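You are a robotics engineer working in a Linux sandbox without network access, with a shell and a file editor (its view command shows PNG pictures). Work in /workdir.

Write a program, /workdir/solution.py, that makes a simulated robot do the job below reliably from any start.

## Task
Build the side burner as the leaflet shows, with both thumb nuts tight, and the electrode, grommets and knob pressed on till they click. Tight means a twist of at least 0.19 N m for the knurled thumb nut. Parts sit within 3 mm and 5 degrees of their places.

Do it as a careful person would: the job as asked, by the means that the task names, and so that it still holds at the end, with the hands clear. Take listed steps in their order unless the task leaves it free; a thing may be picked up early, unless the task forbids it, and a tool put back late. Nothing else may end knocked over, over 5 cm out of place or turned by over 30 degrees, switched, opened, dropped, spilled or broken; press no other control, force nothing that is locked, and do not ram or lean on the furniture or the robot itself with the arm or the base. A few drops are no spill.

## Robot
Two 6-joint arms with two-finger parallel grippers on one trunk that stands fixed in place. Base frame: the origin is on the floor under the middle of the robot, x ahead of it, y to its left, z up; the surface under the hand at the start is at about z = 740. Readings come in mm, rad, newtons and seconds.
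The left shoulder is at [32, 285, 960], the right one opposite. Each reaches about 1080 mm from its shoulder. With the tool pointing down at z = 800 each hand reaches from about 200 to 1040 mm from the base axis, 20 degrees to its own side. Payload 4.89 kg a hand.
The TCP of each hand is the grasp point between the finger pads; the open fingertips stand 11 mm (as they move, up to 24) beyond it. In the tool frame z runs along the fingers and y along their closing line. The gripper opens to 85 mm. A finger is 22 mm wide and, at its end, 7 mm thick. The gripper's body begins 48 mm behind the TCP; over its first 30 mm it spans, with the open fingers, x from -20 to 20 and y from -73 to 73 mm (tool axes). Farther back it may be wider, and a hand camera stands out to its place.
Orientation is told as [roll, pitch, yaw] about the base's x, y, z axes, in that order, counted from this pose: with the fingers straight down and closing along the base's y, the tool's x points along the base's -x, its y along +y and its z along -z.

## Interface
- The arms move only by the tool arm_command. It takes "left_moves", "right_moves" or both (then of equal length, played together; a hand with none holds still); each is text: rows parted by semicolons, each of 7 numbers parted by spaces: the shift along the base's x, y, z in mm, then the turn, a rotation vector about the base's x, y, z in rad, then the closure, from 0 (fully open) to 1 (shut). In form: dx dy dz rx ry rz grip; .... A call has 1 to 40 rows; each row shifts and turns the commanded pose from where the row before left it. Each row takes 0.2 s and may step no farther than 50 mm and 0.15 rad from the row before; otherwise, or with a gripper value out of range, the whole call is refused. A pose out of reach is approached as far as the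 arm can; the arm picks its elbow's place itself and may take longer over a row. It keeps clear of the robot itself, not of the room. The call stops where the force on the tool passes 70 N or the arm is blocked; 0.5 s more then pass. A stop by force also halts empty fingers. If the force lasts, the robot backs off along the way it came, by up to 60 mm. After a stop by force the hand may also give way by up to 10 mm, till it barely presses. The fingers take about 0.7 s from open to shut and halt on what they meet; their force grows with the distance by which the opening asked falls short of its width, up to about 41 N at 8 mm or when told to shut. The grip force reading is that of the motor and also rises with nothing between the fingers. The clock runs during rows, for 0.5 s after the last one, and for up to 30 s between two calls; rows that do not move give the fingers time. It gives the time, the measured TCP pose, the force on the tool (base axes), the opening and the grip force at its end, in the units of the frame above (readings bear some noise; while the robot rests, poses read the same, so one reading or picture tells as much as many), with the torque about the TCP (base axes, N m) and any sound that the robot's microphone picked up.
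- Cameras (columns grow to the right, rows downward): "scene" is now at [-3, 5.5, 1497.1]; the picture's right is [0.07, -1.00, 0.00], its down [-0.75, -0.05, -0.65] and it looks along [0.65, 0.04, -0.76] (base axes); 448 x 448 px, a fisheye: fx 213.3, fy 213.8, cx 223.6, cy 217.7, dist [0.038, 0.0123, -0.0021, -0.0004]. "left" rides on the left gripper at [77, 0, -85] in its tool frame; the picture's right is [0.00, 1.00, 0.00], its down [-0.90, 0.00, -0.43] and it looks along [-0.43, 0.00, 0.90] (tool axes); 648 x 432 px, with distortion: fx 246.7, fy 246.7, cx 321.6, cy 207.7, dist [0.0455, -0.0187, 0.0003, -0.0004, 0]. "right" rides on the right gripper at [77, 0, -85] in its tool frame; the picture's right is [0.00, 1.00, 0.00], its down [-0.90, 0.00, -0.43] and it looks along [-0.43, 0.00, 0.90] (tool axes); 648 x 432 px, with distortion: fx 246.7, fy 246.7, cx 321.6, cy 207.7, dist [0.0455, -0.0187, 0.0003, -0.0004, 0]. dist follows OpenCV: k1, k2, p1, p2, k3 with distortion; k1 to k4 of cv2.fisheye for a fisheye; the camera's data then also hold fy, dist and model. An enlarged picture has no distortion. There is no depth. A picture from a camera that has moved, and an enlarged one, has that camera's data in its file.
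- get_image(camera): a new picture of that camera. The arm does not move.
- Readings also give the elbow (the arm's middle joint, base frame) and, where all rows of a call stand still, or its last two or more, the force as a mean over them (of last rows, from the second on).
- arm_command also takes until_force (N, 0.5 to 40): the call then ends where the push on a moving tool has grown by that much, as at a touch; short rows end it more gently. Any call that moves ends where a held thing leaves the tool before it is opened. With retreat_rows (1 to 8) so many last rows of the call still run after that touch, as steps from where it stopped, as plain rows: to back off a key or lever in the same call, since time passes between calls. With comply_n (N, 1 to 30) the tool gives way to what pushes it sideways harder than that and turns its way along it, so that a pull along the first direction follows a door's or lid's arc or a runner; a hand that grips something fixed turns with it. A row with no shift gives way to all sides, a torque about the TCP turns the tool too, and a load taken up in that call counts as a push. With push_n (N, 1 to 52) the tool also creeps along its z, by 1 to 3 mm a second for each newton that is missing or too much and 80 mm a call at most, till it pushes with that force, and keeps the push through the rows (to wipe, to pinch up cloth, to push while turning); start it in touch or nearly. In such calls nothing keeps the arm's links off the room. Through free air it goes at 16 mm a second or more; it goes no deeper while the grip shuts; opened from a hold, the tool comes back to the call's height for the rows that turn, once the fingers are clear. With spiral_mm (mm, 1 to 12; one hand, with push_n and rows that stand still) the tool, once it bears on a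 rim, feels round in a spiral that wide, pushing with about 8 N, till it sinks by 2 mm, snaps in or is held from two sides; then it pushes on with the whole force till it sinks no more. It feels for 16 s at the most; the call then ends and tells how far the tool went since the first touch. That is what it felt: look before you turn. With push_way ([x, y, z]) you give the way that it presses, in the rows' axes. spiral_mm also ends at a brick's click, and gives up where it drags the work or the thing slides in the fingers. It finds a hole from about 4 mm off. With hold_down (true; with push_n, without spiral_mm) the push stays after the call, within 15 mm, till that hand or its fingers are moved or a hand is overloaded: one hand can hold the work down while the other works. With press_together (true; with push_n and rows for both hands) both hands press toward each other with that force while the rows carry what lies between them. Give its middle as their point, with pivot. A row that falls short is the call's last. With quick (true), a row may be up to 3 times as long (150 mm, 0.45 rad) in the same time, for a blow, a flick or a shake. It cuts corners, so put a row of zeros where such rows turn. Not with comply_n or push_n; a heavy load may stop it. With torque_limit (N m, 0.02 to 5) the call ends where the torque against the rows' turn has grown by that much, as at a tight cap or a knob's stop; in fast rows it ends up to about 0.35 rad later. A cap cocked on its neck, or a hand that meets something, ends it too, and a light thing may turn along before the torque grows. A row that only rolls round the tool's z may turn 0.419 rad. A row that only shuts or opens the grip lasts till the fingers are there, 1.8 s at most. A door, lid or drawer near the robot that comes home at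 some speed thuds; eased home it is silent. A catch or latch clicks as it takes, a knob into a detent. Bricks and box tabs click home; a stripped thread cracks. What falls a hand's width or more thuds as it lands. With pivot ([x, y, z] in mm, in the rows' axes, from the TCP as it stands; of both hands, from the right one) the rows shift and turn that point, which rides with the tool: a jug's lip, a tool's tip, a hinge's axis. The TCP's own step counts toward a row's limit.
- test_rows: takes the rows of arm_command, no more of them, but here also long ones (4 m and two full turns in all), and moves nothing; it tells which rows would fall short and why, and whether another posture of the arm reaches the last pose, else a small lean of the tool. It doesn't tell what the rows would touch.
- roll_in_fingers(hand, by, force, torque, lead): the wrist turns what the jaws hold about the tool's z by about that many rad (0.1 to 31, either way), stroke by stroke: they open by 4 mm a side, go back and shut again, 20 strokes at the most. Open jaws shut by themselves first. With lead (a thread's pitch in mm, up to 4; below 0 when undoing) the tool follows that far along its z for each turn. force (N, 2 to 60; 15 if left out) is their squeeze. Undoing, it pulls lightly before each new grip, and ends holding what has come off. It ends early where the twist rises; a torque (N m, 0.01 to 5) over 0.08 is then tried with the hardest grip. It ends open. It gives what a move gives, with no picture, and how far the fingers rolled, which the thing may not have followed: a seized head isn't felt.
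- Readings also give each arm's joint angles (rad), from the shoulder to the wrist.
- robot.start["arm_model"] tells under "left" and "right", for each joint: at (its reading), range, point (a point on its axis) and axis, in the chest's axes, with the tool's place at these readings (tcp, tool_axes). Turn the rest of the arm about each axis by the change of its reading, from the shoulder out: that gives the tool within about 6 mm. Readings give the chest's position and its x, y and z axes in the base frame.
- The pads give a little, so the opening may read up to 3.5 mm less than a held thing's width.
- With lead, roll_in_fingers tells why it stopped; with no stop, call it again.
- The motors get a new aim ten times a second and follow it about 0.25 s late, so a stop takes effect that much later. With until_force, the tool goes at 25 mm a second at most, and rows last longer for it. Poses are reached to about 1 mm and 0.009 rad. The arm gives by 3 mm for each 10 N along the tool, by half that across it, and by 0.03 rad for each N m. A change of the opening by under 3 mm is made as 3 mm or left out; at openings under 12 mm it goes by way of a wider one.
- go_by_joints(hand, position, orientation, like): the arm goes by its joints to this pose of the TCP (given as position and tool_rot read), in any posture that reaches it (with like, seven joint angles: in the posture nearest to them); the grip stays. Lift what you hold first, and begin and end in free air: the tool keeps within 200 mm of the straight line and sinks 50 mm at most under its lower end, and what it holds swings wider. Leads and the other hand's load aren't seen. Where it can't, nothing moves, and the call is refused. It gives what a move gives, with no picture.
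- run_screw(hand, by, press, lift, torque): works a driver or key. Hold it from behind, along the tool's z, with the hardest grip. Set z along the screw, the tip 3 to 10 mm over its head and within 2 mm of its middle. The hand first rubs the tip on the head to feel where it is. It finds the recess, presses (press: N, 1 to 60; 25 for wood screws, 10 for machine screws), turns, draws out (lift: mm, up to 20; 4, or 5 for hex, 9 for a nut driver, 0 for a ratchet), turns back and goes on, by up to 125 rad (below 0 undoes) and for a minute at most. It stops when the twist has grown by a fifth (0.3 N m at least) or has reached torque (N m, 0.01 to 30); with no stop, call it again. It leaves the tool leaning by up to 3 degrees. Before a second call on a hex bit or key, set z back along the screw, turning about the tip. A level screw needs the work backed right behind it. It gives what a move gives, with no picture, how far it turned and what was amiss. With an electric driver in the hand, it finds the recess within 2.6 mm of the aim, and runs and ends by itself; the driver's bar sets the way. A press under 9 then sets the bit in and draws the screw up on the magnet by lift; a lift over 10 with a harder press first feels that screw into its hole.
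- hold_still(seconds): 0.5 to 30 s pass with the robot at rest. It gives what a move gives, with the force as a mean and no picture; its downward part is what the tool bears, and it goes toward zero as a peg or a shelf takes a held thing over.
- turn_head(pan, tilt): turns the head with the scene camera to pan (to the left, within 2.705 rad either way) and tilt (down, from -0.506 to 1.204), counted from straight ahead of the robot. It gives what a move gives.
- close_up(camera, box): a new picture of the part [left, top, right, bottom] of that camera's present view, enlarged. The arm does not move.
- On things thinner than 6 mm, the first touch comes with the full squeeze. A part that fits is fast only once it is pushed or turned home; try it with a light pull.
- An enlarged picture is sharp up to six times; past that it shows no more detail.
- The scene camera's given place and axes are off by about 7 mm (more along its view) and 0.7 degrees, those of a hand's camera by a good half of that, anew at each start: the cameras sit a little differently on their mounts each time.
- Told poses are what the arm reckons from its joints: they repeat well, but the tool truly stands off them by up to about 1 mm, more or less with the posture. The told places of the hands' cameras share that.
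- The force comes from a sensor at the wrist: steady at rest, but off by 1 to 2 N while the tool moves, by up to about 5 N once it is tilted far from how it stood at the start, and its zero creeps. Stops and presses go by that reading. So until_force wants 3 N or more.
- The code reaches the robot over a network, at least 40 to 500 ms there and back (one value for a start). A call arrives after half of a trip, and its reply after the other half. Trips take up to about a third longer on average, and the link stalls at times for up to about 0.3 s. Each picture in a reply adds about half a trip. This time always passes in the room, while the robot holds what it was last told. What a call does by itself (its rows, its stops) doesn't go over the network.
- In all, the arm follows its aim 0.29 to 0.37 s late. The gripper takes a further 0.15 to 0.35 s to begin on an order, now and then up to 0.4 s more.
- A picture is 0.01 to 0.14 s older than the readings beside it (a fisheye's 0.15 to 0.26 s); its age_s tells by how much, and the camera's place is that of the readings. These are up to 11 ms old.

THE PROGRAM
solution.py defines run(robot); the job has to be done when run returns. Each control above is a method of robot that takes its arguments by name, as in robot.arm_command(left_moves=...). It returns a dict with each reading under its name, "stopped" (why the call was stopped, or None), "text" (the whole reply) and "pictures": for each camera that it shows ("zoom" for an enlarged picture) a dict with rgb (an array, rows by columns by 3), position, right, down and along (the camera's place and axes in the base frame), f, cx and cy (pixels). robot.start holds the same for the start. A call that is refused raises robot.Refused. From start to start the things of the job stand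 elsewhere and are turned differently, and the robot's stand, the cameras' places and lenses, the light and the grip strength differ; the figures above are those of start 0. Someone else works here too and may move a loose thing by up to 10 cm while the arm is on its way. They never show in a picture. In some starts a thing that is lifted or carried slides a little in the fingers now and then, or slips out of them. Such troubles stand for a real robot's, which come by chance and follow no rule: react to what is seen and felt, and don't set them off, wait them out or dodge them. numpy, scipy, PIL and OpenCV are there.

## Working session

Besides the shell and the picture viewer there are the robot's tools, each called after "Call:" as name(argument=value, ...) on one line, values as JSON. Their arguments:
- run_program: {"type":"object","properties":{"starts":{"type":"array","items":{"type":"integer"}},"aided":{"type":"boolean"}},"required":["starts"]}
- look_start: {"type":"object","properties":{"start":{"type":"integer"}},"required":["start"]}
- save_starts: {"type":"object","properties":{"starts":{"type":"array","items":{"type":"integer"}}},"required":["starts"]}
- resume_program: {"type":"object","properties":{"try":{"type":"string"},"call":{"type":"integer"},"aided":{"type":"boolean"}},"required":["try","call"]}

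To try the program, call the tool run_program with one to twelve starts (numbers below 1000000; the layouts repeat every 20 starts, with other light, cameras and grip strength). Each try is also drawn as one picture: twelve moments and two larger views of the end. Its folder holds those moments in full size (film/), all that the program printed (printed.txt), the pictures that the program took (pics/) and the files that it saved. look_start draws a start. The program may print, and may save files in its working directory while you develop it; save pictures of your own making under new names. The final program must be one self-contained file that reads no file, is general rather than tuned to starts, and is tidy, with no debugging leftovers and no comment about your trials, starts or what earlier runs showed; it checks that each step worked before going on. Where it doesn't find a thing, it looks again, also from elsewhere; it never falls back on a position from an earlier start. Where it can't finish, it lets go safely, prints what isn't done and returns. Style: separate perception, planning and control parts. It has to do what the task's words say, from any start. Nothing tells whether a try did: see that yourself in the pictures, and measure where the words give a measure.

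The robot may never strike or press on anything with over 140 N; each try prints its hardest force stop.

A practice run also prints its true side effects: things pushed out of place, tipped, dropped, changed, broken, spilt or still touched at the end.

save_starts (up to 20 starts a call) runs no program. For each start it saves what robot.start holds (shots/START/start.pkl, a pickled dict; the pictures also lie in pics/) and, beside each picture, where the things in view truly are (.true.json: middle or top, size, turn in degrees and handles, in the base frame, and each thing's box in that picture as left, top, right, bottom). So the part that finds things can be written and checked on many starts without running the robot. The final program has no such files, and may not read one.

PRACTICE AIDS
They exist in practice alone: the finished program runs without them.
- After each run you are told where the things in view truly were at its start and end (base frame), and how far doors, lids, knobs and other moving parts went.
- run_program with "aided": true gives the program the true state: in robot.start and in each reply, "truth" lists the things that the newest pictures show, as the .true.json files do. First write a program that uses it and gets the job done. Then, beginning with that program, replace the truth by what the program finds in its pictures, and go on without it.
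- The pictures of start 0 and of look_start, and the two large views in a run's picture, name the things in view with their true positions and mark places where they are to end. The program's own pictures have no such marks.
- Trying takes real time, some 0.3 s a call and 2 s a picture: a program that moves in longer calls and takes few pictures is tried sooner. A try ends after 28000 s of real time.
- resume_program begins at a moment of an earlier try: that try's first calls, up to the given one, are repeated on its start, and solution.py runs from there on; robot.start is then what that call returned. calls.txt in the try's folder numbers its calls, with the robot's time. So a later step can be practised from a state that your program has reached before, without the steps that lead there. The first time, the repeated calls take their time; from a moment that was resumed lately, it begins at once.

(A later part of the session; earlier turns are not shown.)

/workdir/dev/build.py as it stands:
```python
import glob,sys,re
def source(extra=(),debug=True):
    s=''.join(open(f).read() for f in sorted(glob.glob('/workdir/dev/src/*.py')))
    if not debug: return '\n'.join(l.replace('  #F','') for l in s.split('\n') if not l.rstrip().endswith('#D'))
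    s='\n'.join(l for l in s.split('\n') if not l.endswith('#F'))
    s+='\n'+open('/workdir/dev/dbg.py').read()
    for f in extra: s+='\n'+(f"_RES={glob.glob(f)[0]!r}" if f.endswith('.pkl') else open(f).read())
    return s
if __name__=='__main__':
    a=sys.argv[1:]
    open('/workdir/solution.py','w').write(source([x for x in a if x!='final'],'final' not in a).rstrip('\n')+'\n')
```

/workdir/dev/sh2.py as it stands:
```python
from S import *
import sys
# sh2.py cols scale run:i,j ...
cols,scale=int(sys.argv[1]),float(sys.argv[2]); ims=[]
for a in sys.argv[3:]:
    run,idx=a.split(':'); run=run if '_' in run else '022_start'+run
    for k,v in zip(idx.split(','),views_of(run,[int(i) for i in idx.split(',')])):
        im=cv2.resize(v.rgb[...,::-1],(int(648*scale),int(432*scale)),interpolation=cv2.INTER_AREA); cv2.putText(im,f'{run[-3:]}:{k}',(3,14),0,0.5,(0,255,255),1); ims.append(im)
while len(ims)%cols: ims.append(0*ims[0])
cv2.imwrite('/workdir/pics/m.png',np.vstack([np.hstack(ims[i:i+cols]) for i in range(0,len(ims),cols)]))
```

```bash
cd /workdir/dev; python - <<'E'
s=open('build.py').read()
s=s.replace("    if not debug: return '\\n'.join(l.replace('  #F','') for l in s.split('\\n') if not l.rstrip().endswith('#D'))","    if not debug: return re.sub(r'\\n{4,}','\\n\\n\\n',re.sub(r'\\n+# ={20}(=+\\n# \\w)',r'\\n\\n\\n# ====================\\1','\\n'.join(l.replace('  #F','') for l in s.split('\\n') if not l.rstrip().endswith('#D'))))")
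open('build.py','w').write(s)
E
python build.py final; grep -n -B3 -A4 '^# Shapes' ../solution.py; grep -c '' ../solution.py; python build.py inj.py
```

```text
128-
129-
130-# ======================================================================================
131:# Shapes
132-# ======================================================================================
133-
134-class Block:
135-    """A box from low to high in a frame of its own."""
2251
```

Call:
run_program(starts=[700,701,702,703,707,716,717,719], aided=true)

```text
start 700: the program ran to its end; ended at 1855 s after 584 calls; force stops 0; side effects: none; picture: runs/027_start700/film.png
truly, at the start (base frame, mm): side burner pan middle [729.0, 100.0, 773.0], turned 91.0 degrees; burner base middle [671.0, 352.0, 751.0], turned -115.0 degrees; brass flame ring middle [464.0, 248.0, 749.0], turned 9.0 degrees; burner cap middle [509.0, 440.0, 747.0], turned -65.0 degrees; pan support middle [800.0, 562.0, 767.0], turned 111.0 degrees; wind guard middle [815.0, -229.0, 767.0], turned -151.0 degrees; wind guard middle [916.0, -402.0, 767.0], turned -30.0 degrees; red grommet middle [541.0, -43.0, 749.0], turned -69.0 degrees; red grommet middle [830.0, -130.0, 749.0], turned -153.0 degrees; red grommet middle [448.0, -247.0, 749.0], turned 149.0 degrees; red grommet middle [560.0, -283.0, 749.0], turned 176.0 degrees; white electrode middle [781.0, -122.0, 746.0], turned -129.0 degrees; small black knob middle [553.0, -98.0, 753.0], turned 29.0 degrees; knurled thumb nut middle [554.0, 152.0, 747.0], turned -54.0 degrees; knurled thumb nut middle [744.0, -374.0, 747.0], turned -167.0 degrees; small parts board middle [659.0, -211.0, 753.0], turned -90.0 degrees
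truly, at the end (base frame, mm): side burner pan middle [728.0, 100.0, 773.0], turned 91.0 degrees; burner base middle [708.0, 109.0, 801.0], turned -89.0 degrees; brass flame ring middle [708.0, 109.0, 815.0], turned 10.0 degrees; burner cap middle [708.0, 109.0, 825.0], turned -94.0 degrees; pan support middle [708.0, 109.0, 821.0], turned 91.0 degrees; wind guard middle [662.0, 45.0, 817.0], turned 91.0 degrees; wind guard middle [659.0, 171.0, 817.0], turned 0.0 degrees; red grommet middle [780.0, 40.0, 793.0], turned 161.0 degrees; red grommet middle [777.0, 180.0, 793.0], turned -137.0 degrees; white electrode middle [752.0, 110.0, 801.0], turned 29.0 degrees; small black knob middle [824.0, 186.0, 806.0], turned 90.0 degrees; knurled thumb nut middle [707.0, 171.0, 801.0], turned -112.0 degrees; gas valve middle [666.0, -714.0, 793.0], turned -94.0 degrees
The burner is built.

start 701: the program ran to its end; ended at 1770 s after 604 calls; force stops 0; side effects: none; picture: runs/027_start701/film.png
truly, at the start (base frame, mm): side burner pan middle [650.0, -52.0, 773.0], turned -96.0 degrees; burner base middle [413.0, 105.0, 751.0], turned -111.0 degrees; brass flame ring middle [421.0, 361.0, 749.0], turned 129.0 degrees; burner cap middle [641.0, 345.0, 747.0], turned -100.0 degrees; pan support middle [646.0, 209.0, 767.0], turned -99.0 degrees; wind guard middle [702.0, -305.0, 767.0], turned -90.0 degrees; wind guard middle [700.0, -435.0, 767.0], turned -90.0 degrees; red grommet middle [365.0, -376.0, 749.0], turned -168.0 degrees; red grommet middle [602.0, -535.0, 749.0], turned -30.0 degrees; red grommet middle [464.0, -74.0, 749.0], turned -173.0 degrees; red grommet middle [455.0, -480.0, 749.0], turned 161.0 degrees;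 white electrode middle [626.0, -250.0, 746.0], turned -59.0 degrees; small black knob middle [453.0, -267.0, 753.0], turned -5.0 degrees; knurled thumb nut middle [787.0, -395.0, 747.0], turned 131.0 degrees; knurled thumb nut middle [454.0, -192.0, 747.0], turned -72.0 degrees; small parts board middle [559.0, -361.0, 753.0], turned -90.0 degrees
truly, at the end (base frame, mm): side burner pan middle [650.0, -52.0, 773.0], turned -96.0 degrees; burner base middle [669.0, -63.0, 801.0], turned -96.0 degrees; brass flame ring middle [669.0, -63.0, 815.0], turned 108.0 degrees; burner cap middle [669.0, -63.0, 825.0], turned -136.0 degrees; pan support middle [669.0, -64.0, 822.0], turned -96.0 degrees; wind guard middle [710.0, -131.0, 817.0], turned 173.0 degrees; wind guard middle [723.0, -6.0, 817.0], turned -96.0 degrees; red grommet middle [731.0, -141.0, 793.0], turned -162.0 degrees; red grommet middle [746.0, -2.0, 793.0], turned -14.0 degrees; red grommet middle [592.0, -126.0, 793.0], turned 172.0 degrees; red grommet middle [607.0, 13.0, 793.0], turned -147.0 degrees; white electrode middle [625.0, -59.0, 801.0], turned -168.0 degrees; small black knob middle [544.0, -126.0, 806.0], turned -95.0 degrees; knurled thumb nut middle [662.0, -126.0, 801.0], turned 144.0 degrees; knurled thumb nut middle [675.0, -2.0, 801.0], turned -31.0 degrees; small parts board middle [555.0, -368.0, 753.0], turned -90.0 degrees
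The burner is built.

start 702: the program ran to its end; ended at 2257 s after 840 calls; force stops 0; side effects: none; picture: runs/027_start702/film.png
truly, at the start (base frame, mm): side burner pan middle [696.0, 101.0, 773.0], turned -92.0 degrees; burner base middle [495.0, 291.0, 751.0], turned 82.0 degrees; brass flame ring middle [474.0, 152.0, 749.0], turned 27.0 degrees; burner cap middle [417.0, 473.0, 747.0], turned -31.0 degrees; pan support middle [747.0, 391.0, 767.0], turned -109.0 degrees; wind guard middle [762.0, -149.0, 767.0], turned 80.0 degrees; wind guard middle [841.0, -375.0, 767.0], turned -76.0 degrees; red grommet middle [476.0, -132.0, 749.0], turned -108.0 degrees; red grommet middle [473.0, 8.0, 749.0], turned 49.0 degrees; red grommet middle [877.0, -158.0, 749.0], turned -169.0 degrees; red grommet middle [513.0, -79.0, 749.0], turned 99.0 degrees; white electrode middle [866.0, -264.0, 746.0], turned 152.0 degrees; small black knob middle [524.0, -333.0, 753.0], turned -66.0 degrees; knurled thumb nut middle [513.0, 66.0, 747.0], turned -12.0 degrees; knurled thumb nut middle [599.0, -372.0, 747.0], turned -128.0 degrees; small parts board middle [609.0, -211.0, 753.0], turned -90.0 degrees
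truly, at the end (base frame, mm): side burner pan middle [696.0, 101.0, 773.0], turned -92.0 degrees; burner base middle [716.0, 91.0, 801.0], turned 88.0 degrees; brass flame ring middle [717.0, 91.0, 815.0], turned -9.0 degrees; burner cap middle [716.0, 91.0, 825.0], turned -152.0 degrees; pan support middle [716.0, 91.0, 821.0], turned 178.0 degrees; wind guard middle [761.0, 27.0, 817.0], turned 178.0 degrees; wind guard middle [766.0, 152.0, 817.0], turned -92.0 degrees; red grommet middle [788.0, 159.0, 793.0], turned -137.0 degrees; red grommet middle [648.0, 163.0, 793.0], turned 79.0 degrees; red grommet middle [784.0, 19.0, 793.0], turned -168.0 degrees; red grommet middle [644.0, 23.0, 793.0], turned 111.0 degrees; white electrode middle [672.0, 93.0, 801.0], turned 160.0 degrees; small black knob middle [597.0, 20.0, 806.0], turned -92.0 degrees; knurled thumb nut middle [718.0, 153.0, 801.0], turned -70.0 degrees; knurled thumb nut middle [714.0, 29.0, 801.0], turned -149.0 degrees; gas valve middle [616.0, -714.0, 793.0], turned -94.0 degrees
The burner is built.

start 703: the program ran to its end; ended at 2444 s after 763 calls; force stops 0; side effects: none; picture: runs/027_start703/film.png
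truly, at the start (base frame, mm): side burner pan middle [656.0, 95.0, 773.0], turned -104.0 degrees; burner base middle [616.0, 382.0, 751.0], turned -81.0 degrees; brass flame ring middle [507.0, 394.0, 749.0], turned 49.0 degrees; burner cap middle [529.0, 533.0, 747.0], turned 77.0 degrees; pan support middle [815.0, 457.0, 767.0], turned -67.0 degrees; wind guard middle [791.0, -147.0, 767.0], turned -87.0 degrees; wind guard middle [910.0, -337.0, 767.0], turned -33.0 degrees; red grommet middle [542.0, -384.0, 749.0], turned 38.0 degrees; red grommet middle [589.0, -400.0, 749.0], turned -138.0 degrees; red grommet middle [758.0, -298.0, 749.0], turned -170.0 degrees; red grommet middle [714.0, -399.0, 749.0], turned 112.0 degrees; white electrode middle [749.0, -248.0, 746.0], turned 117.0 degrees; small black knob middle [564.0, -265.0, 753.0], turned -46.0 degrees; knurled thumb nut middle [924.0, -159.0, 747.0], turned -3.0 degrees; knurled thumb nut middle [798.0, -319.0, 747.0], turned 171.0 degrees; small parts board middle [659.0, -211.0, 753.0], turned -90.0 degrees
truly, at the end (base frame, mm): side burner pan middle [656.0, 95.0, 773.0], turned -104.0 degrees; burner base middle [672.0, 81.0, 801.0], turned -104.0 degrees; brass flame ring middle [507.0, 394.0, 749.0], turned 49.0 degrees; burner cap middle [529.0, 533.0, 747.0], turned 77.0 degrees; pan support middle [815.0, 457.0, 767.0], turned -67.0 degrees; wind guard middle [461.0, -138.0, 767.0], turned -27.0 degrees; wind guard middle [910.0, -337.0, 767.0], turned -33.0 degrees; red grommet middle [542.0, -384.0, 749.0], turned 38.0 degrees; red grommet middle [589.0, -400.0, 749.0], turned -138.0 degrees; red grommet middle [714.0, -399.0, 749.0], turned 112.0 degrees; white electrode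 middle [680.0, -64.0, 746.0], turned -104.0 degrees; small black knob middle [565.0, -266.0, 753.0], turned -46.0 degrees; knurled thumb nut middle [658.0, 21.0, 801.0], turned 90.0 degrees; knurled thumb nut middle [688.0, 142.0, 801.0], turned 178.0 degrees; gas valve middle [666.0, -714.0, 793.0], turned -94.0 degrees; gas valve middle [666.0, -778.0, 793.0], turned -90.0 degrees
Giving up, as the electrode can't be built in.
Not done: electrode, grommet, grommet, grommet, grommet, flame ring, burner cap, pan support, wind guard, wind guard, knob

start 707: the program ran to its end; ended at 2691 s after 868 calls; force stops 1, the hardest at 70 N; side effects: none; picture: runs/027_start707/film.png
truly, at the start (base frame, mm): side burner pan middle [636.0, 61.0, 773.0], turned -93.0 degrees; burner base middle [388.0, 283.0, 751.0], turned -20.0 degrees; brass flame ring middle [550.0, 334.0, 749.0], turned -12.0 degrees; burner cap middle [567.0, 458.0, 747.0], turned 172.0 degrees; pan support middle [687.0, 312.0, 767.0], turned 10.0 degrees; wind guard middle [701.0, -174.0, 767.0], turned -88.0 degrees; wind guard middle [700.0, -355.0, 767.0], turned -90.0 degrees; red grommet middle [412.0, -262.0, 749.0], turned 12.0 degrees; white electrode middle [559.0, -444.0, 746.0], turned 158.0 degrees; small black knob middle [794.0, -343.0, 753.0], turned 111.0 degrees; knurled thumb nut middle [786.0, -229.0, 747.0], turned 77.0 degrees; knurled thumb nut middle [479.0, -168.0, 747.0], turned -119.0 degrees; small parts board middle [559.0, -261.0, 753.0], turned -90.0 degrees; leaflet middle [921.0, 36.0, 873.0], turned -90.0 degrees; gas valve middle [566.0, -764.0, 793.0], turned -94.0 degrees
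truly, at the end (base frame, mm): side burner pan middle [636.0, 62.0, 773.0], turned -93.0 degrees; burner base middle [656.0, 51.0, 801.0], turned -93.0 degrees; brass flame ring middle [656.0, 51.0, 815.0], turned -29.0 degrees; burner cap middle [655.0, 51.0, 825.0], turned 130.0 degrees; pan support middle [655.0, 51.0, 822.0], turned -3.0 degrees; wind guard middle [700.0, -14.0, 817.0], turned 177.0 degrees; wind guard middle [707.0, 111.0, 817.0], turned -93.0 degrees; red grommet middle [722.0, -22.0, 793.0], turned 110.0 degrees; red grommet middle [582.0, -15.0, 793.0], turned 109.0 degrees; red grommet middle [729.0, 117.0, 794.0], turned -69.0 degrees; red grommet middle [589.0, 125.0, 792.0], turned -27.0 degrees; white electrode middle [611.0, 53.0, 801.0], turned -68.0 degrees; small black knob middle [535.0, -18.0, 806.0], turned -91.0 degrees; knurled thumb nut middle [658.0, 113.0, 801.0], turned 93.0 degrees; knurled thumb nut middle [652.0, -11.0, 801.0], turned -118.0 degrees; gas valve middle [566.0, -764.0, 793.0], turned -94.0 degrees
The burner is built.

start 716: the program ran to its end; ended at 2156 s after 797 calls; force stops 0; side effects: none; picture: runs/027_start716/film.png
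truly, at the start (base frame, mm): side burner pan middle [653.0, 100.0, 773.0], turned 174.0 degrees; burner base middle [554.0, 355.0, 751.0], turned -111.0 degrees; brass flame ring middle [412.0, 332.0, 749.0], turned -150.0 degrees; burner cap middle [647.0, 558.0, 747.0], turned 93.0 degrees; pan support middle [755.0, 388.0, 767.0], turned -97.0 degrees; wind guard middle [892.0, -200.0, 767.0], turned 85.0 degrees; wind guard middle [829.0, -342.0, 767.0], turned 5.0 degrees; red grommet middle [788.0, -84.0, 749.0], turned 65.0 degrees; red grommet middle [716.0, -390.0, 749.0], turned -41.0 degrees; red grommet middle [454.0, -200.0, 749.0], turned -46.0 degrees; red grommet middle [495.0, -249.0, 749.0], turned -97.0 degrees; white electrode middle [459.0, 4.0, 746.0], turned 11.0 degrees; small black knob middle [562.0, -394.0, 753.0], turned -150.0 degrees; knurled thumb nut middle [520.0, -159.0, 747.0], turned -81.0 degrees; knurled thumb nut middle [687.0, -252.0, 747.0], turned -92.0 degrees; small parts board middle [609.0, -211.0, 753.0], turned -90.0 degrees
truly, at the end (base frame, mm): side burner pan middle [652.0, 100.0, 773.0], turned 174.0 degrees; burner base middle [641.0, 82.0, 801.0], turned 174.0 degrees; brass flame ring middle [642.0, 81.0, 815.0], turned 146.0 degrees; burner cap middle [642.0, 82.0, 825.0], turned 43.0 degrees; pan support middle [641.0, 82.0, 821.0], turned 174.0 degrees; wind guard middle [699.0, 28.0, 817.0], turned 174.0 degrees; wind guard middle [574.0, 40.0, 817.0], turned 84.0 degrees; red grommet middle [718.0, 144.0, 793.0], turned -43.0 degrees; red grommet middle [565.0, 19.0, 793.0], turned 44.0 degrees; red grommet middle [578.0, 158.0, 793.0], turned -58.0 degrees; small black knob middle [578.0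, 205.0, 806.0], turned 175.0 degrees; knurled thumb nut middle [579.0, 88.0, 801.0], turned -90.0 degrees; gas valve middle [616.0, -714.0, 793.0], turned -94.0 degrees; gas valve middle [616.0, -778.0, 793.0], turned -90.0 degrees; gas valve middle [616.0, -842.0, 793.0], turned -86.0 degrees; valve board middle [654.0, -778.0, 753.0], turned -90.0 degrees
The burner is built.

start 717: the program ran to its end; ended at 3017 s after 1042 calls; force stops 0; side effects: none; picture: runs/027_start717/film.png
truly, at the start (base frame, mm): side burner pan middle [653.0, -96.0, 773.0], turned -92.0 degrees; burner base middle [415.0, 91.0, 751.0], turned 150.0 degrees; brass flame ring middle [435.0, 331.0, 749.0], turned 131.0 degrees; burner cap middle [740.0, 306.0, 747.0], turned 143.0 degrees; pan support middle [714.0, 141.0, 767.0], turned -90.0 degrees; wind guard middle [710.0, -309.0, 767.0], turned 1.0 degrees; wind guard middle [776.0, -487.0, 767.0], turned 138.0 degrees; red grommet middle [410.0, -350.0, 749.0], turned -152.0 degrees; red grommet middle [464.0, -261.0, 749.0], turned -92.0 degrees; red grommet middle [486.0, -178.0, 749.0], turned -24.0 degrees; red grommet middle [462.0, -336.0, 749.0], turned 37.0 degrees; white electrode middle [387.0, -462.0, 746.0], turned 96.0 degrees; small black knob middle [555.0, -451.0, 767.0], turned -76.0 degrees; knurled thumb nut middle [620.0, -273.0, 752.0], turned -7.0 degrees; knurled thumb nut middle [500.0, -425.0, 747.0], turned 59.0 degrees; small parts board middle [569.0, -410.0, 753.0], turned -94.0 degrees
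truly, at the end (base frame, mm): side burner pan middle [653.0, -96.0, 773.0], turned -91.0 degrees; burner base middle [672.0, -106.0, 801.0], turned 89.0 degrees; brass flame ring middle [672.0, -106.0, 815.0], turned 87.0 degrees; burner cap middle [673.0, -106.0, 825.0], turned 112.0 degrees; pan support middle [673.0, -105.0, 822.0], turned -91.0 degrees; wind guard middle [719.0, -169.0, 817.0], turned 179.0 degrees; wind guard middle [721.0, -44.0, 817.0], turned -91.0 degrees; red grommet middle [601.0, -174.0, 793.0], turned -86.0 degrees; red grommet middle [604.0, -34.0, 793.0], turned -159.0 degrees; white electrode middle [629.0, -105.0, 801.0], turned -163.0 degrees; small black knob middle [554.0, -178.0, 806.0], turned -91.0 degrees; knurled thumb nut middle [674.0, -44.0, 801.0], turned -178.0 degrees; knurled thumb nut middle [671.0, -168.0, 801.0], turned 77.0 degrees; small parts board middle [569.0, -410.0, 753.0], turned -94.0 degrees; red tape gun middle [523.0, 740.0, 769.0], turned 10.0 degrees
The burner is built.

start 719: the program ran to its end; ended at 3233 s after 1168 calls; force stops 0; side effects: none; picture: runs/027_start719/film.png
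truly, at the start (base frame, mm): side burner pan middle [785.0, 47.0, 773.0], turned -87.0 degrees; burner base middle [577.0, 179.0, 751.0], turned -104.0 degrees; brass flame ring middle [699.0, 503.0, 749.0], turned -98.0 degrees; burner cap middle [883.0, 488.0, 747.0], turned -6.0 degrees; pan support middle [819.0, 299.0, 767.0], turned 85.0 degrees; wind guard middle [909.0, -197.0, 767.0], turned -175.0 degrees; wind guard middle [853.0, -459.0, 767.0], turned -92.0 degrees; red grommet middle [594.0, -192.0, 749.0], turned 115.0 degrees; red grommet middle [546.0, -132.0, 749.0], turned -52.0 degrees; red grommet middle [782.0, -212.0, 749.0], turned 83.0 degrees; red grommet middle [849.0, -295.0, 749.0], turned 10.0 degrees; white electrode middle [801.0, -361.0, 746.0], turned 58.0 degrees; small black knob middle [680.0, -408.0, 753.0], turned 80.0 degrees; knurled thumb nut middle [601.0, -13.0, 747.0], turned -79.0 degrees; knurled thumb nut middle [599.0, -77.0, 747.0], turned -94.0 degrees; small parts board middle [709.0, -261.0, 753.0], turned -90.0 degrees
truly, at the end (base frame, mm): side burner pan middle [785.0, 47.0, 773.0], turned -87.0 degrees; burner base middle [805.0, 39.0, 801.0], turned -86.0 degrees; brass flame ring middle [747.0, 297.0, 784.0], turned -113.0 degrees; burner cap middle [883.0, 488.0, 747.0], turned -6.0 degrees; pan support middle [819.0, 299.0, 767.0], turned 85.0 degrees; wind guard middle [909.0, -197.0, 767.0], turned -175.0 degrees; wind guard middle [853.0, -459.0, 767.0], turned -92.0 degrees; red grommet middle [740.0, -35.0, 793.0], turned 77.0 degrees; red grommet middle [871.0, 113.0, 793.0], turned -35.0 degrees; red grommet middle [732.0, 105.0, 793.0], turned 99.0 degrees; red grommet middle [880.0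, -27.0, 793.0], turned 4.0 degrees; white electrode middle [762.0, 36.0, 801.0], turned -136.0 degrees; small black knob middle [680.0, -408.0, 753.0], turned 80.0 degrees; knurled thumb nut middle [809.0, -23.0, 801.0], turned -84.0 degrees; knurled thumb nut middle [802.0, 101.0, 801.0], turned -153.0 degrees; gas valve middle [716.0, -764.0, 793.0], turned -94.0 degrees
Giving up, as the flame ring can't be built in.
Not done: flame ring, burner cap, pan support, wind guard, wind guard, knob
```

```bash
cd /workdir/dev; python build.py; ./ck 027 | sed 's/c[0-9]* DROPPED;/D;/g' | cut -c1-900; echo; W=150 ./rg 027_start703 100 330 'TROUBLE|studied|transfer|INJECT|LOST|gripped|set down' | head -50
```

```text
700 snap 6 pop 0 tight 2 ptr -0.3  ins:  9.2>p8.5>e-1.1 | D;c157 fingers didn't get thumb nut;c167 thumb nut isn't where it was seen;D;D; real 2419
701 snap 6 pop 0 tight 2 ptr 1.2  ins:  | D;D;D;D; real 2611
702 snap 6 pop 0 tight 2 ptr -0.5  ins:  8.2>p2.2 12.4>p12.4>e1.4 | c80 fingers didn't get thumb nut;c90 thumb nut isn't where it was seen;D;D;c441 grommet doesn't go in;c529 grommet doesn't go in;D;D; real 2767
703 snap 0 pop 0 tight 2 ptr  ins:  | D;D;c281 no electrode is to be seen within reach;c318 no electrode is to be seen within reach;c355 no electrode is to be seen within reach;c392 no electrode is to be seen within reach;c429 no electrode is to be seen within reach;c466 no electrode is to be seen within reach;c503 no electrode is to be seen within reach;c540 no electrode is to be seen within reach;c577 no electrode is to be seen within reach;c614 no electrode is to be seen within reach;c651 no electrode is to be seen within reach;c688 no electrode is to be seen within reach;c725 no electrode is to be seen within reach;c762 no electrode is to be seen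 within reach; real 3655
707 snap 9 pop 4 tight 2 ptr 1.7  ins:  12.6>p12.6>e8.5 9.1>p2.0 6.6>p2.1 4.7>p4.9>e-0.5 6.7>p3.1 4.7>p4.7>e0.2 1.4>p1.4 | D;c188 right hand has no way to its next place;D;D;D;D;c602 a push fit has come loose;c625 electrode doesn't sit as it should; real 3126
716 snap 6 pop 0 tight 2 ptr -0.5  ins:  3.6>p2.7 | c64 SLIP;D;D;D;D;D;D;D; real 2848
717 snap 6 pop 0 tight 2 ptr 0.7  ins:  9.6>p9.6>e9.4 11.1>p11.1>e10.7 11.3>p11.3>e10.6 10.6>p10.5>e10.1 12.0>p2.7 | D;c176 SLIP;c260 SLIP;D;D;D;c591 SLIP;c705 SLIP;c755 SLIP;D;c940 wind guard doesn't go in; real 3421
719 snap 5 pop 0 tight 2 ptr  ins:  9.5>p9.4>e2.5 4.1>p0.0 | c223 grommet doesn't go in;c369 grommet doesn't go in;D;c532 no flame ring is to be seen within reach;c582 no flame ring is to be seen within reach;c623 no flame ring is to be seen within reach;c672 no flame ring is to be seen within reach;c713 no flame ring is to be seen within reach;c754 no flame ring is to be seen within reach;c804 no flame ring is to be seen within reach;c845 no flame ring is to be seen within reach;c886 no flame ring is to be seen within reach;c936 no flame ring is to be seen within reach;c977 no flame ring is to be seen within reach;c1018 no flame ring is to be seen within reach;c1076 no flame ring is to be seen within reach;c1126 no flame ring is to be seen within reach;c1167 no flame ring is to be seen within reach; real 3806

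c122 v54 studied l nut [861.5 -90.6 747.5] moved [2.8 -3.3 0] tilt 180 yaw 90 s 1.2 TRUE [-0.5 0.6 -0.5] 180 -76 (740 755)
c128 v57 LOST nut survey 36 54 57 truth (861 -90 747) 180 -76 (740 755) found True
c132 v59 studied l nut [861.5 -90.5 747.5] moved [-0.0 0.0 0] tilt 180 yaw 90 s 1.1 TRUE [-0.5 0.5 -0.5] 180 -76 (740 755)
c137 v61 studied r nut [860.4 -89.5 747.5] moved [-1.1 1 0] tilt 180 yaw 90 s 1.1 TRUE [0.6 -0.5 -0.5] 180 -76 (740 755)
c137 v61 == transfer nut left cost 53.9 grasp [863.7 -77 768.4] (-1.8 [-0.5 0.1 0]) put [520.9 -140 765.1] (-0 [0 1.1 -0]) table
c142 v62 gripped l d [-0.3 0.1 -0.8] r [0.0 -0.0 0.0] F [1 -1.2 0.5] w 24.8 g [27.9]
c146 v63 set down l d [0.1 -0.2 -0.1] r [-0.0 0.0 0.0] F [0.6 1.3 0.9] w 24.8 g [28.2]
c153 v65 studied r nut [498.8 -134.5 752.1] moved [-1.3 5.8 0.0] tilt 90 yaw -178.4 s 0.8 TRUE [0.2 -0.5 0.9] 90 90 (738 767)
c153 v65 == transfer nut right cost 13.9 grasp [482.8 -134.9 768] (0.0 [0.0 -0.5 0]) put [508 -153.8 763.5] (-1.0 [0.9 0.5 -0]) table
c157 v66 gripped r d [-0.4 -0.2 0.0] r [0.0 -0.0 -0.0] F [0.3 0.4 0.8] w 24.8 g [27.8]
c161 v67 set down r d [0.0 -0.6 3.1] r [-0.0 -0.0 -0] F [-1.1 -0.1 1.6] w 24.8 g [27.8]
c167 v69 studied r nut [499.6 -140.1 747.5] moved [-0.5 0.5 -3] tilt 0 yaw 0 s 1.1 TRUE [0.4 -0.9 -0.5] 0 108 (740 755)
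c167 v69 == transfer nut right cost 3.1 grasp [499.6 -140.1 767.6] (0.5 [0 0 0]) put [659.4 20 821.5] (0.5 [0 0 0]) seat
c171 v70 gripped r d [0.1 0.4 -0.5] r [-0.0 0.0 -0.0] F [0.2 0.2 0.9] w 24.4 g [27.5]
c187 v76 studied r nut [797.6 -318.4 747.5] moved [0.2 0.0 0] tilt 0 yaw 0 s 1.1 TRUE [0.4 -0.6 -0.5] 0 171 (740 755)
c187 v76 == transfer nut right cost 3.9 grasp [797.6 -318.4 767.6] (0.2 [0 0 0]) put [687.3 141.8 821.5] (0.8 [0 0 0]) seat
c191 v77 gripped r d [0.2 0.5 -0.3] r [-0.0 -0.0 0.0] F [0.1 0.2 0.8] w 24.8 g [27.9]
c207 v83 studied r electrode [748.2 -247.7 746] moved [0.1 0.1 -0.0] tilt 90 yaw -62.7 s 1.3 TRUE [0.8 -0.3 0.0] 90 117 (740 752)
c207 v83 == transfer electrode right cost 19.1 grasp [755.4 -261.6 768.7] (-1.0 [0.5 0.2 -0]) put [607 97.4 816.5] (-0.2 [-0.2 -1 0]) seat
c211 v84 gripped r d [-0.0 -0.4 -0.2] r [0.0 0.0 0.0] F [-0.3 0.4 1.5] w 12 g [27.7]
c213 v84 INJECT electrode at [673.3 -29.8 843.2]
c213 v84 TROUBLE DROPPED
c252 v102 studied l electrode [680.8 -64.8 745.9] moved [1.4 -1.3 -0.0] tilt 90 yaw 166 s 1.1 TRUE [-0.8 0.8 0.0] 90 -104 (738 755)
c258 v105 LOST electrode survey 84 102 105 truth (680 -64 746) 90 -104 (738 755) found True
c262 v107 studied l electrode [680.7 -64.7 746] moved [-0.1 0.0 0.0] tilt 90 yaw -14.2 s 1.1 TRUE [-0.7 0.7 0.0] 90 -104 (738 755)
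c267 v109 studied r wind guard [789.7 -147.2 767.5] moved [0.3 -0.0 0] tilt 0 yaw -176.9 s 1.4 TRUE [1.3 0.2 -0.5] 0 -87 (740 795)
c267 v109 == transfer wind guard right cost 3.3 grasp [809.1 -96 796.7] (0.0 [0 0 0]) put [425.3 -97.6 796.7] (1.1 [0 0 0]) table
c271 v110 gripped r d [-0.1 -0.3 -0.0] r [0.0 0.0 -0.0] F [0 1.1 1.4] w 2.9 g [23.3]
c275 v111 set down r d [0.2 0.5 -0.1] r [-0.0 0 0.0] F [-0.8 0.8 1.4] w 2.9 g [23.2]
c281 v113 studied r electrode [679.5 -63.6 746] moved [-1.2 1.1 0] tilt 90 yaw -14 s 1.1 TRUE [0.5 -0.4 0.0] 90 -104 (738 755)
c281 v113 TROUBLE no electrode is to be seen within reach
c318 v131 studied l electrode [680.8 -64.7 745.9] moved [1.4 -1.1 -0.0] tilt 90 yaw 165.9 s 1.1 TRUE [-0.8 0.7 0.0] 90 -104 (738 755)
c318 v131 TROUBLE no electrode is to be seen within reach
```

View /workdir/runs/027_start703/film.png

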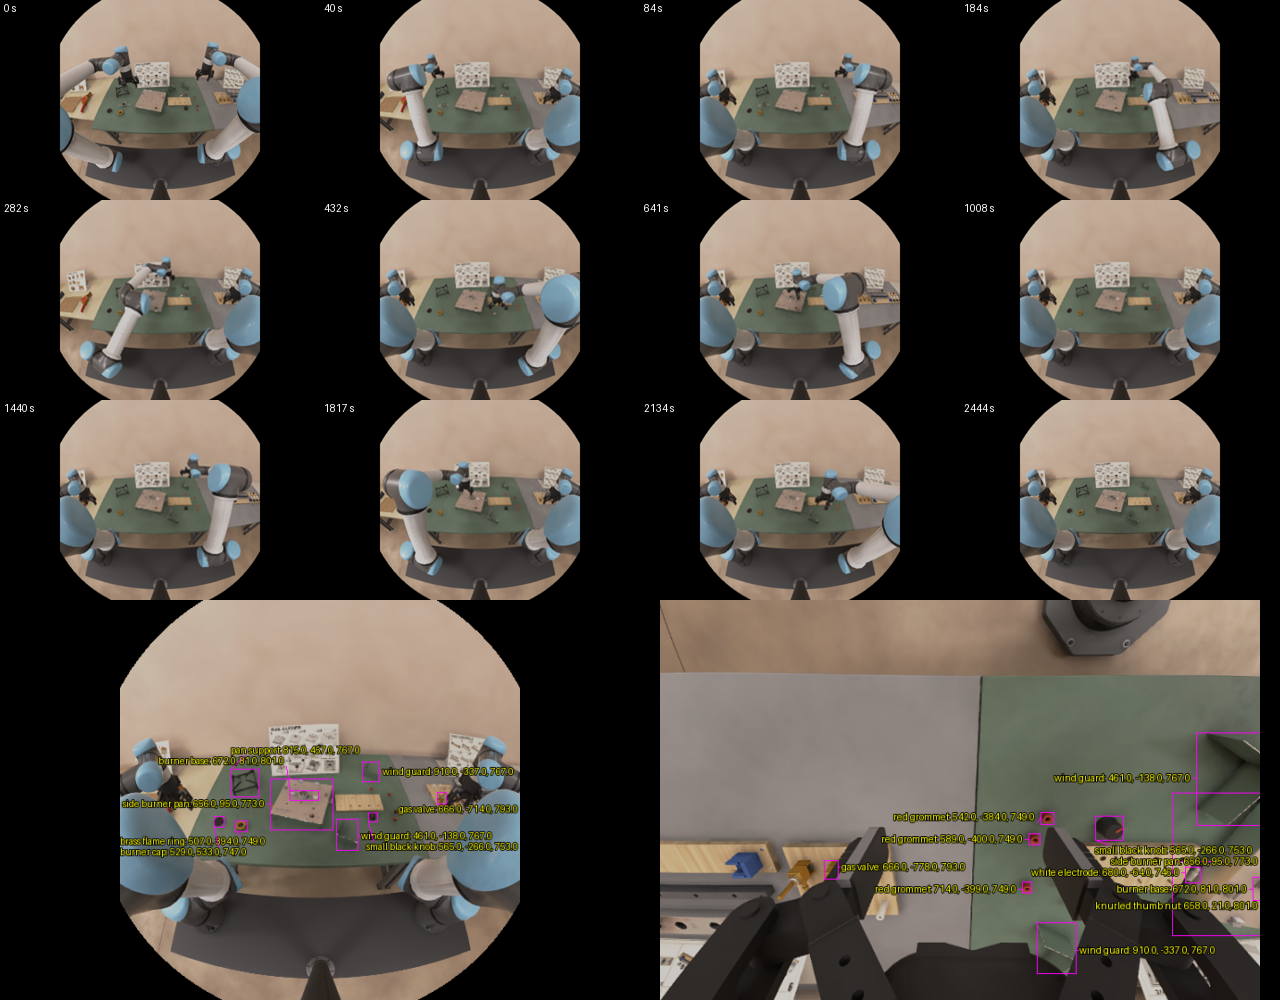

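```bash
cd /workdir/dev; W=150 ./rg 027_start719 470 640 'TROUBLE|studied|transfer|INJECT|LOST|gripped|set down' | head -24; grep -n 'LOST flame' ../runs/027_start719/dbg.txt | cut -c1-100;  python sh2.py 3 0.68 027_start703:101,103,104 027_start719:$(grep 'LOST flame' ../runs/027_start719/dbg.txt | awk '{print $8","$8+1","$8+2}')
```

```text
c506 v181 studied flame ring NONE at [768.6 298.3 768.9] TRUE ((747 297 784) 0 -113) yaw 69.3
c510 v183 studied flame ring NONE at [768.6 298.3 768.9] TRUE ((747 297 784) 0 -113) yaw 69.3
c514 v185 studied flame ring NONE at [762.9 263.7 768.9] TRUE ((747 297 784) 0 -113) yaw 17.7
c518 v187 studied flame ring NONE at [762.9 263.7 768.9] TRUE ((747 297 784) 0 -113) yaw 17.7
c522 v189 studied flame ring NONE at [807.9 39.6 814.8] TRUE ((747 297 784) 0 -113) yaw -86.5
c526 v191 studied flame ring NONE at [807.9 39.6 814.8] TRUE ((747 297 784) 0 -113) yaw -86.5
c532 v194 LOST flame ring survey 163 191 194 truth (747 297 784) 0 -113 (775 793) found False
c532 v194 TROUBLE no flame ring is to be seen within reach
c570 v212 studied flame ring NONE at [765.8 305.5 768.9] TRUE ((747 297 784) 0 -113) yaw -81.2
c574 v214 studied flame ring NONE at [765.8 305.5 768.9] TRUE ((747 297 784) 0 -113) yaw -81.2
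c578 v216 studied flame ring NONE at [806.3 40.1 814.8] TRUE ((747 297 784) 0 -113) yaw -86.4
c582 v218 studied flame ring NONE at [806.3 40.1 814.8] TRUE ((747 297 784) 0 -113) yaw -86.4
c582 v218 TROUBLE no flame ring is to be seen within reach
c619 v236 studied flame ring NONE at [806.3 40.1 814.8] TRUE ((747 297 784) 0 -113) yaw -86.4
c623 v238 studied flame ring NONE at [806.3 40.1 814.8] TRUE ((747 297 784) 0 -113) yaw -86.4
c623 v238 TROUBLE no flame ring is to be seen within reach
265:c532 v194 t1552 LOST flame ring survey 163 191 194 truth (747. 297. 784.) 0 -113. (775. 793.) fo
```

View /workdir/pics/m.png

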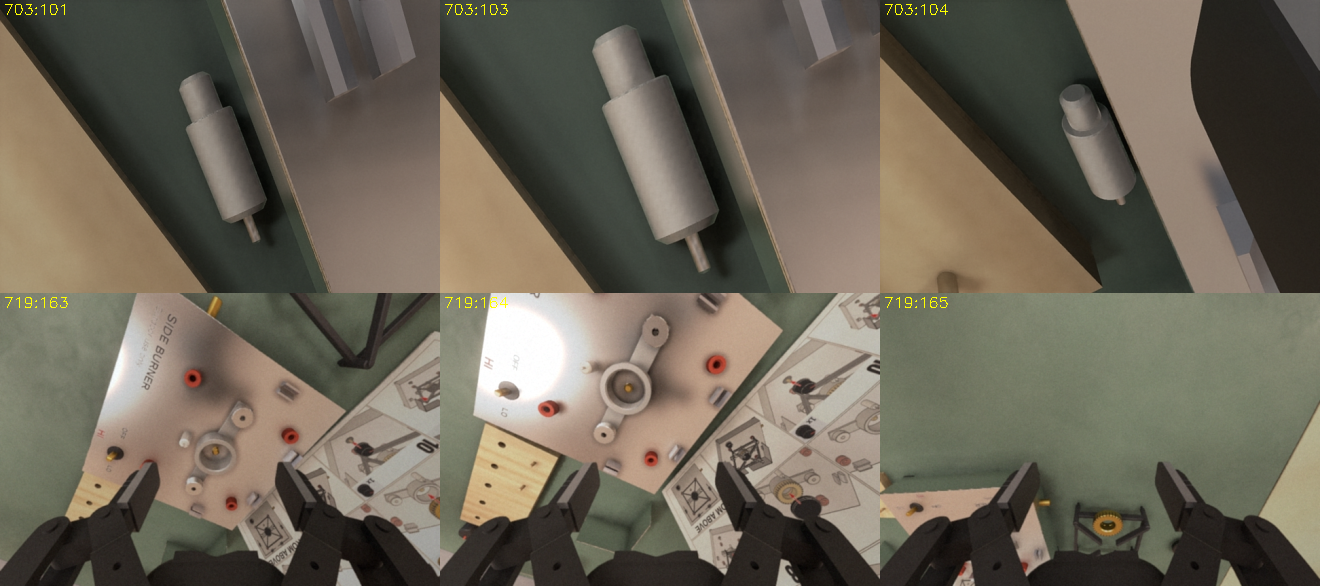

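```bash
cd /workdir/dev && wc -l src/*.py && ls /workdir && ls /workdir/dev | head -100
```

```text
   127 src/00_base.py
   229 src/10_shapes.py
   163 src/15_kinds.py
   309 src/20_view.py
   484 src/30_find.py
    84 src/50_arm.py
   369 src/60_plan.py
   160 src/70_hand.py
   353 src/80_job.py
  2278 total
dev
pics
runs
shots
solution.py
start0
C.py
S.py
ba1.py
base.out
build.py
c1.py
c2.py
c2b.py
c3.py
c4.py
c5.py
c6.py
cam.py
cases
ck
dbg.py
e1.py
e2.py
e3.py
e4.py
e5.py
e6.py
e7.py
e8.py
e9.py
ed.py
f2.py
fitshape.py
inj.py
k1.py
lg
mkcases.py
mont.py
new.out
ov.py
r2.py
r3.py
rect.py
rg
sh.py
sh2.py
src
src_bak1
src_bak2
src_bak3
src_bak4
t1.py
t10.py
t11.py
t12.py
t13.py
t2.py
t3.py
t4.py
t5.py
t6.py
t7.py
t8.py
t9.py
u1.py
u10.py
u11.py
u12.py
u13.py
u14.py
u2.py
u3.py
u4.py
u5.py
u6.py
u7.py
u8.py
u9.py
v1.out
v1.py
v2.py
v3.py
v4.py
w1.py
w2.py
w3.py
x1.py
x2.py
xl2.py
xlib.py
```

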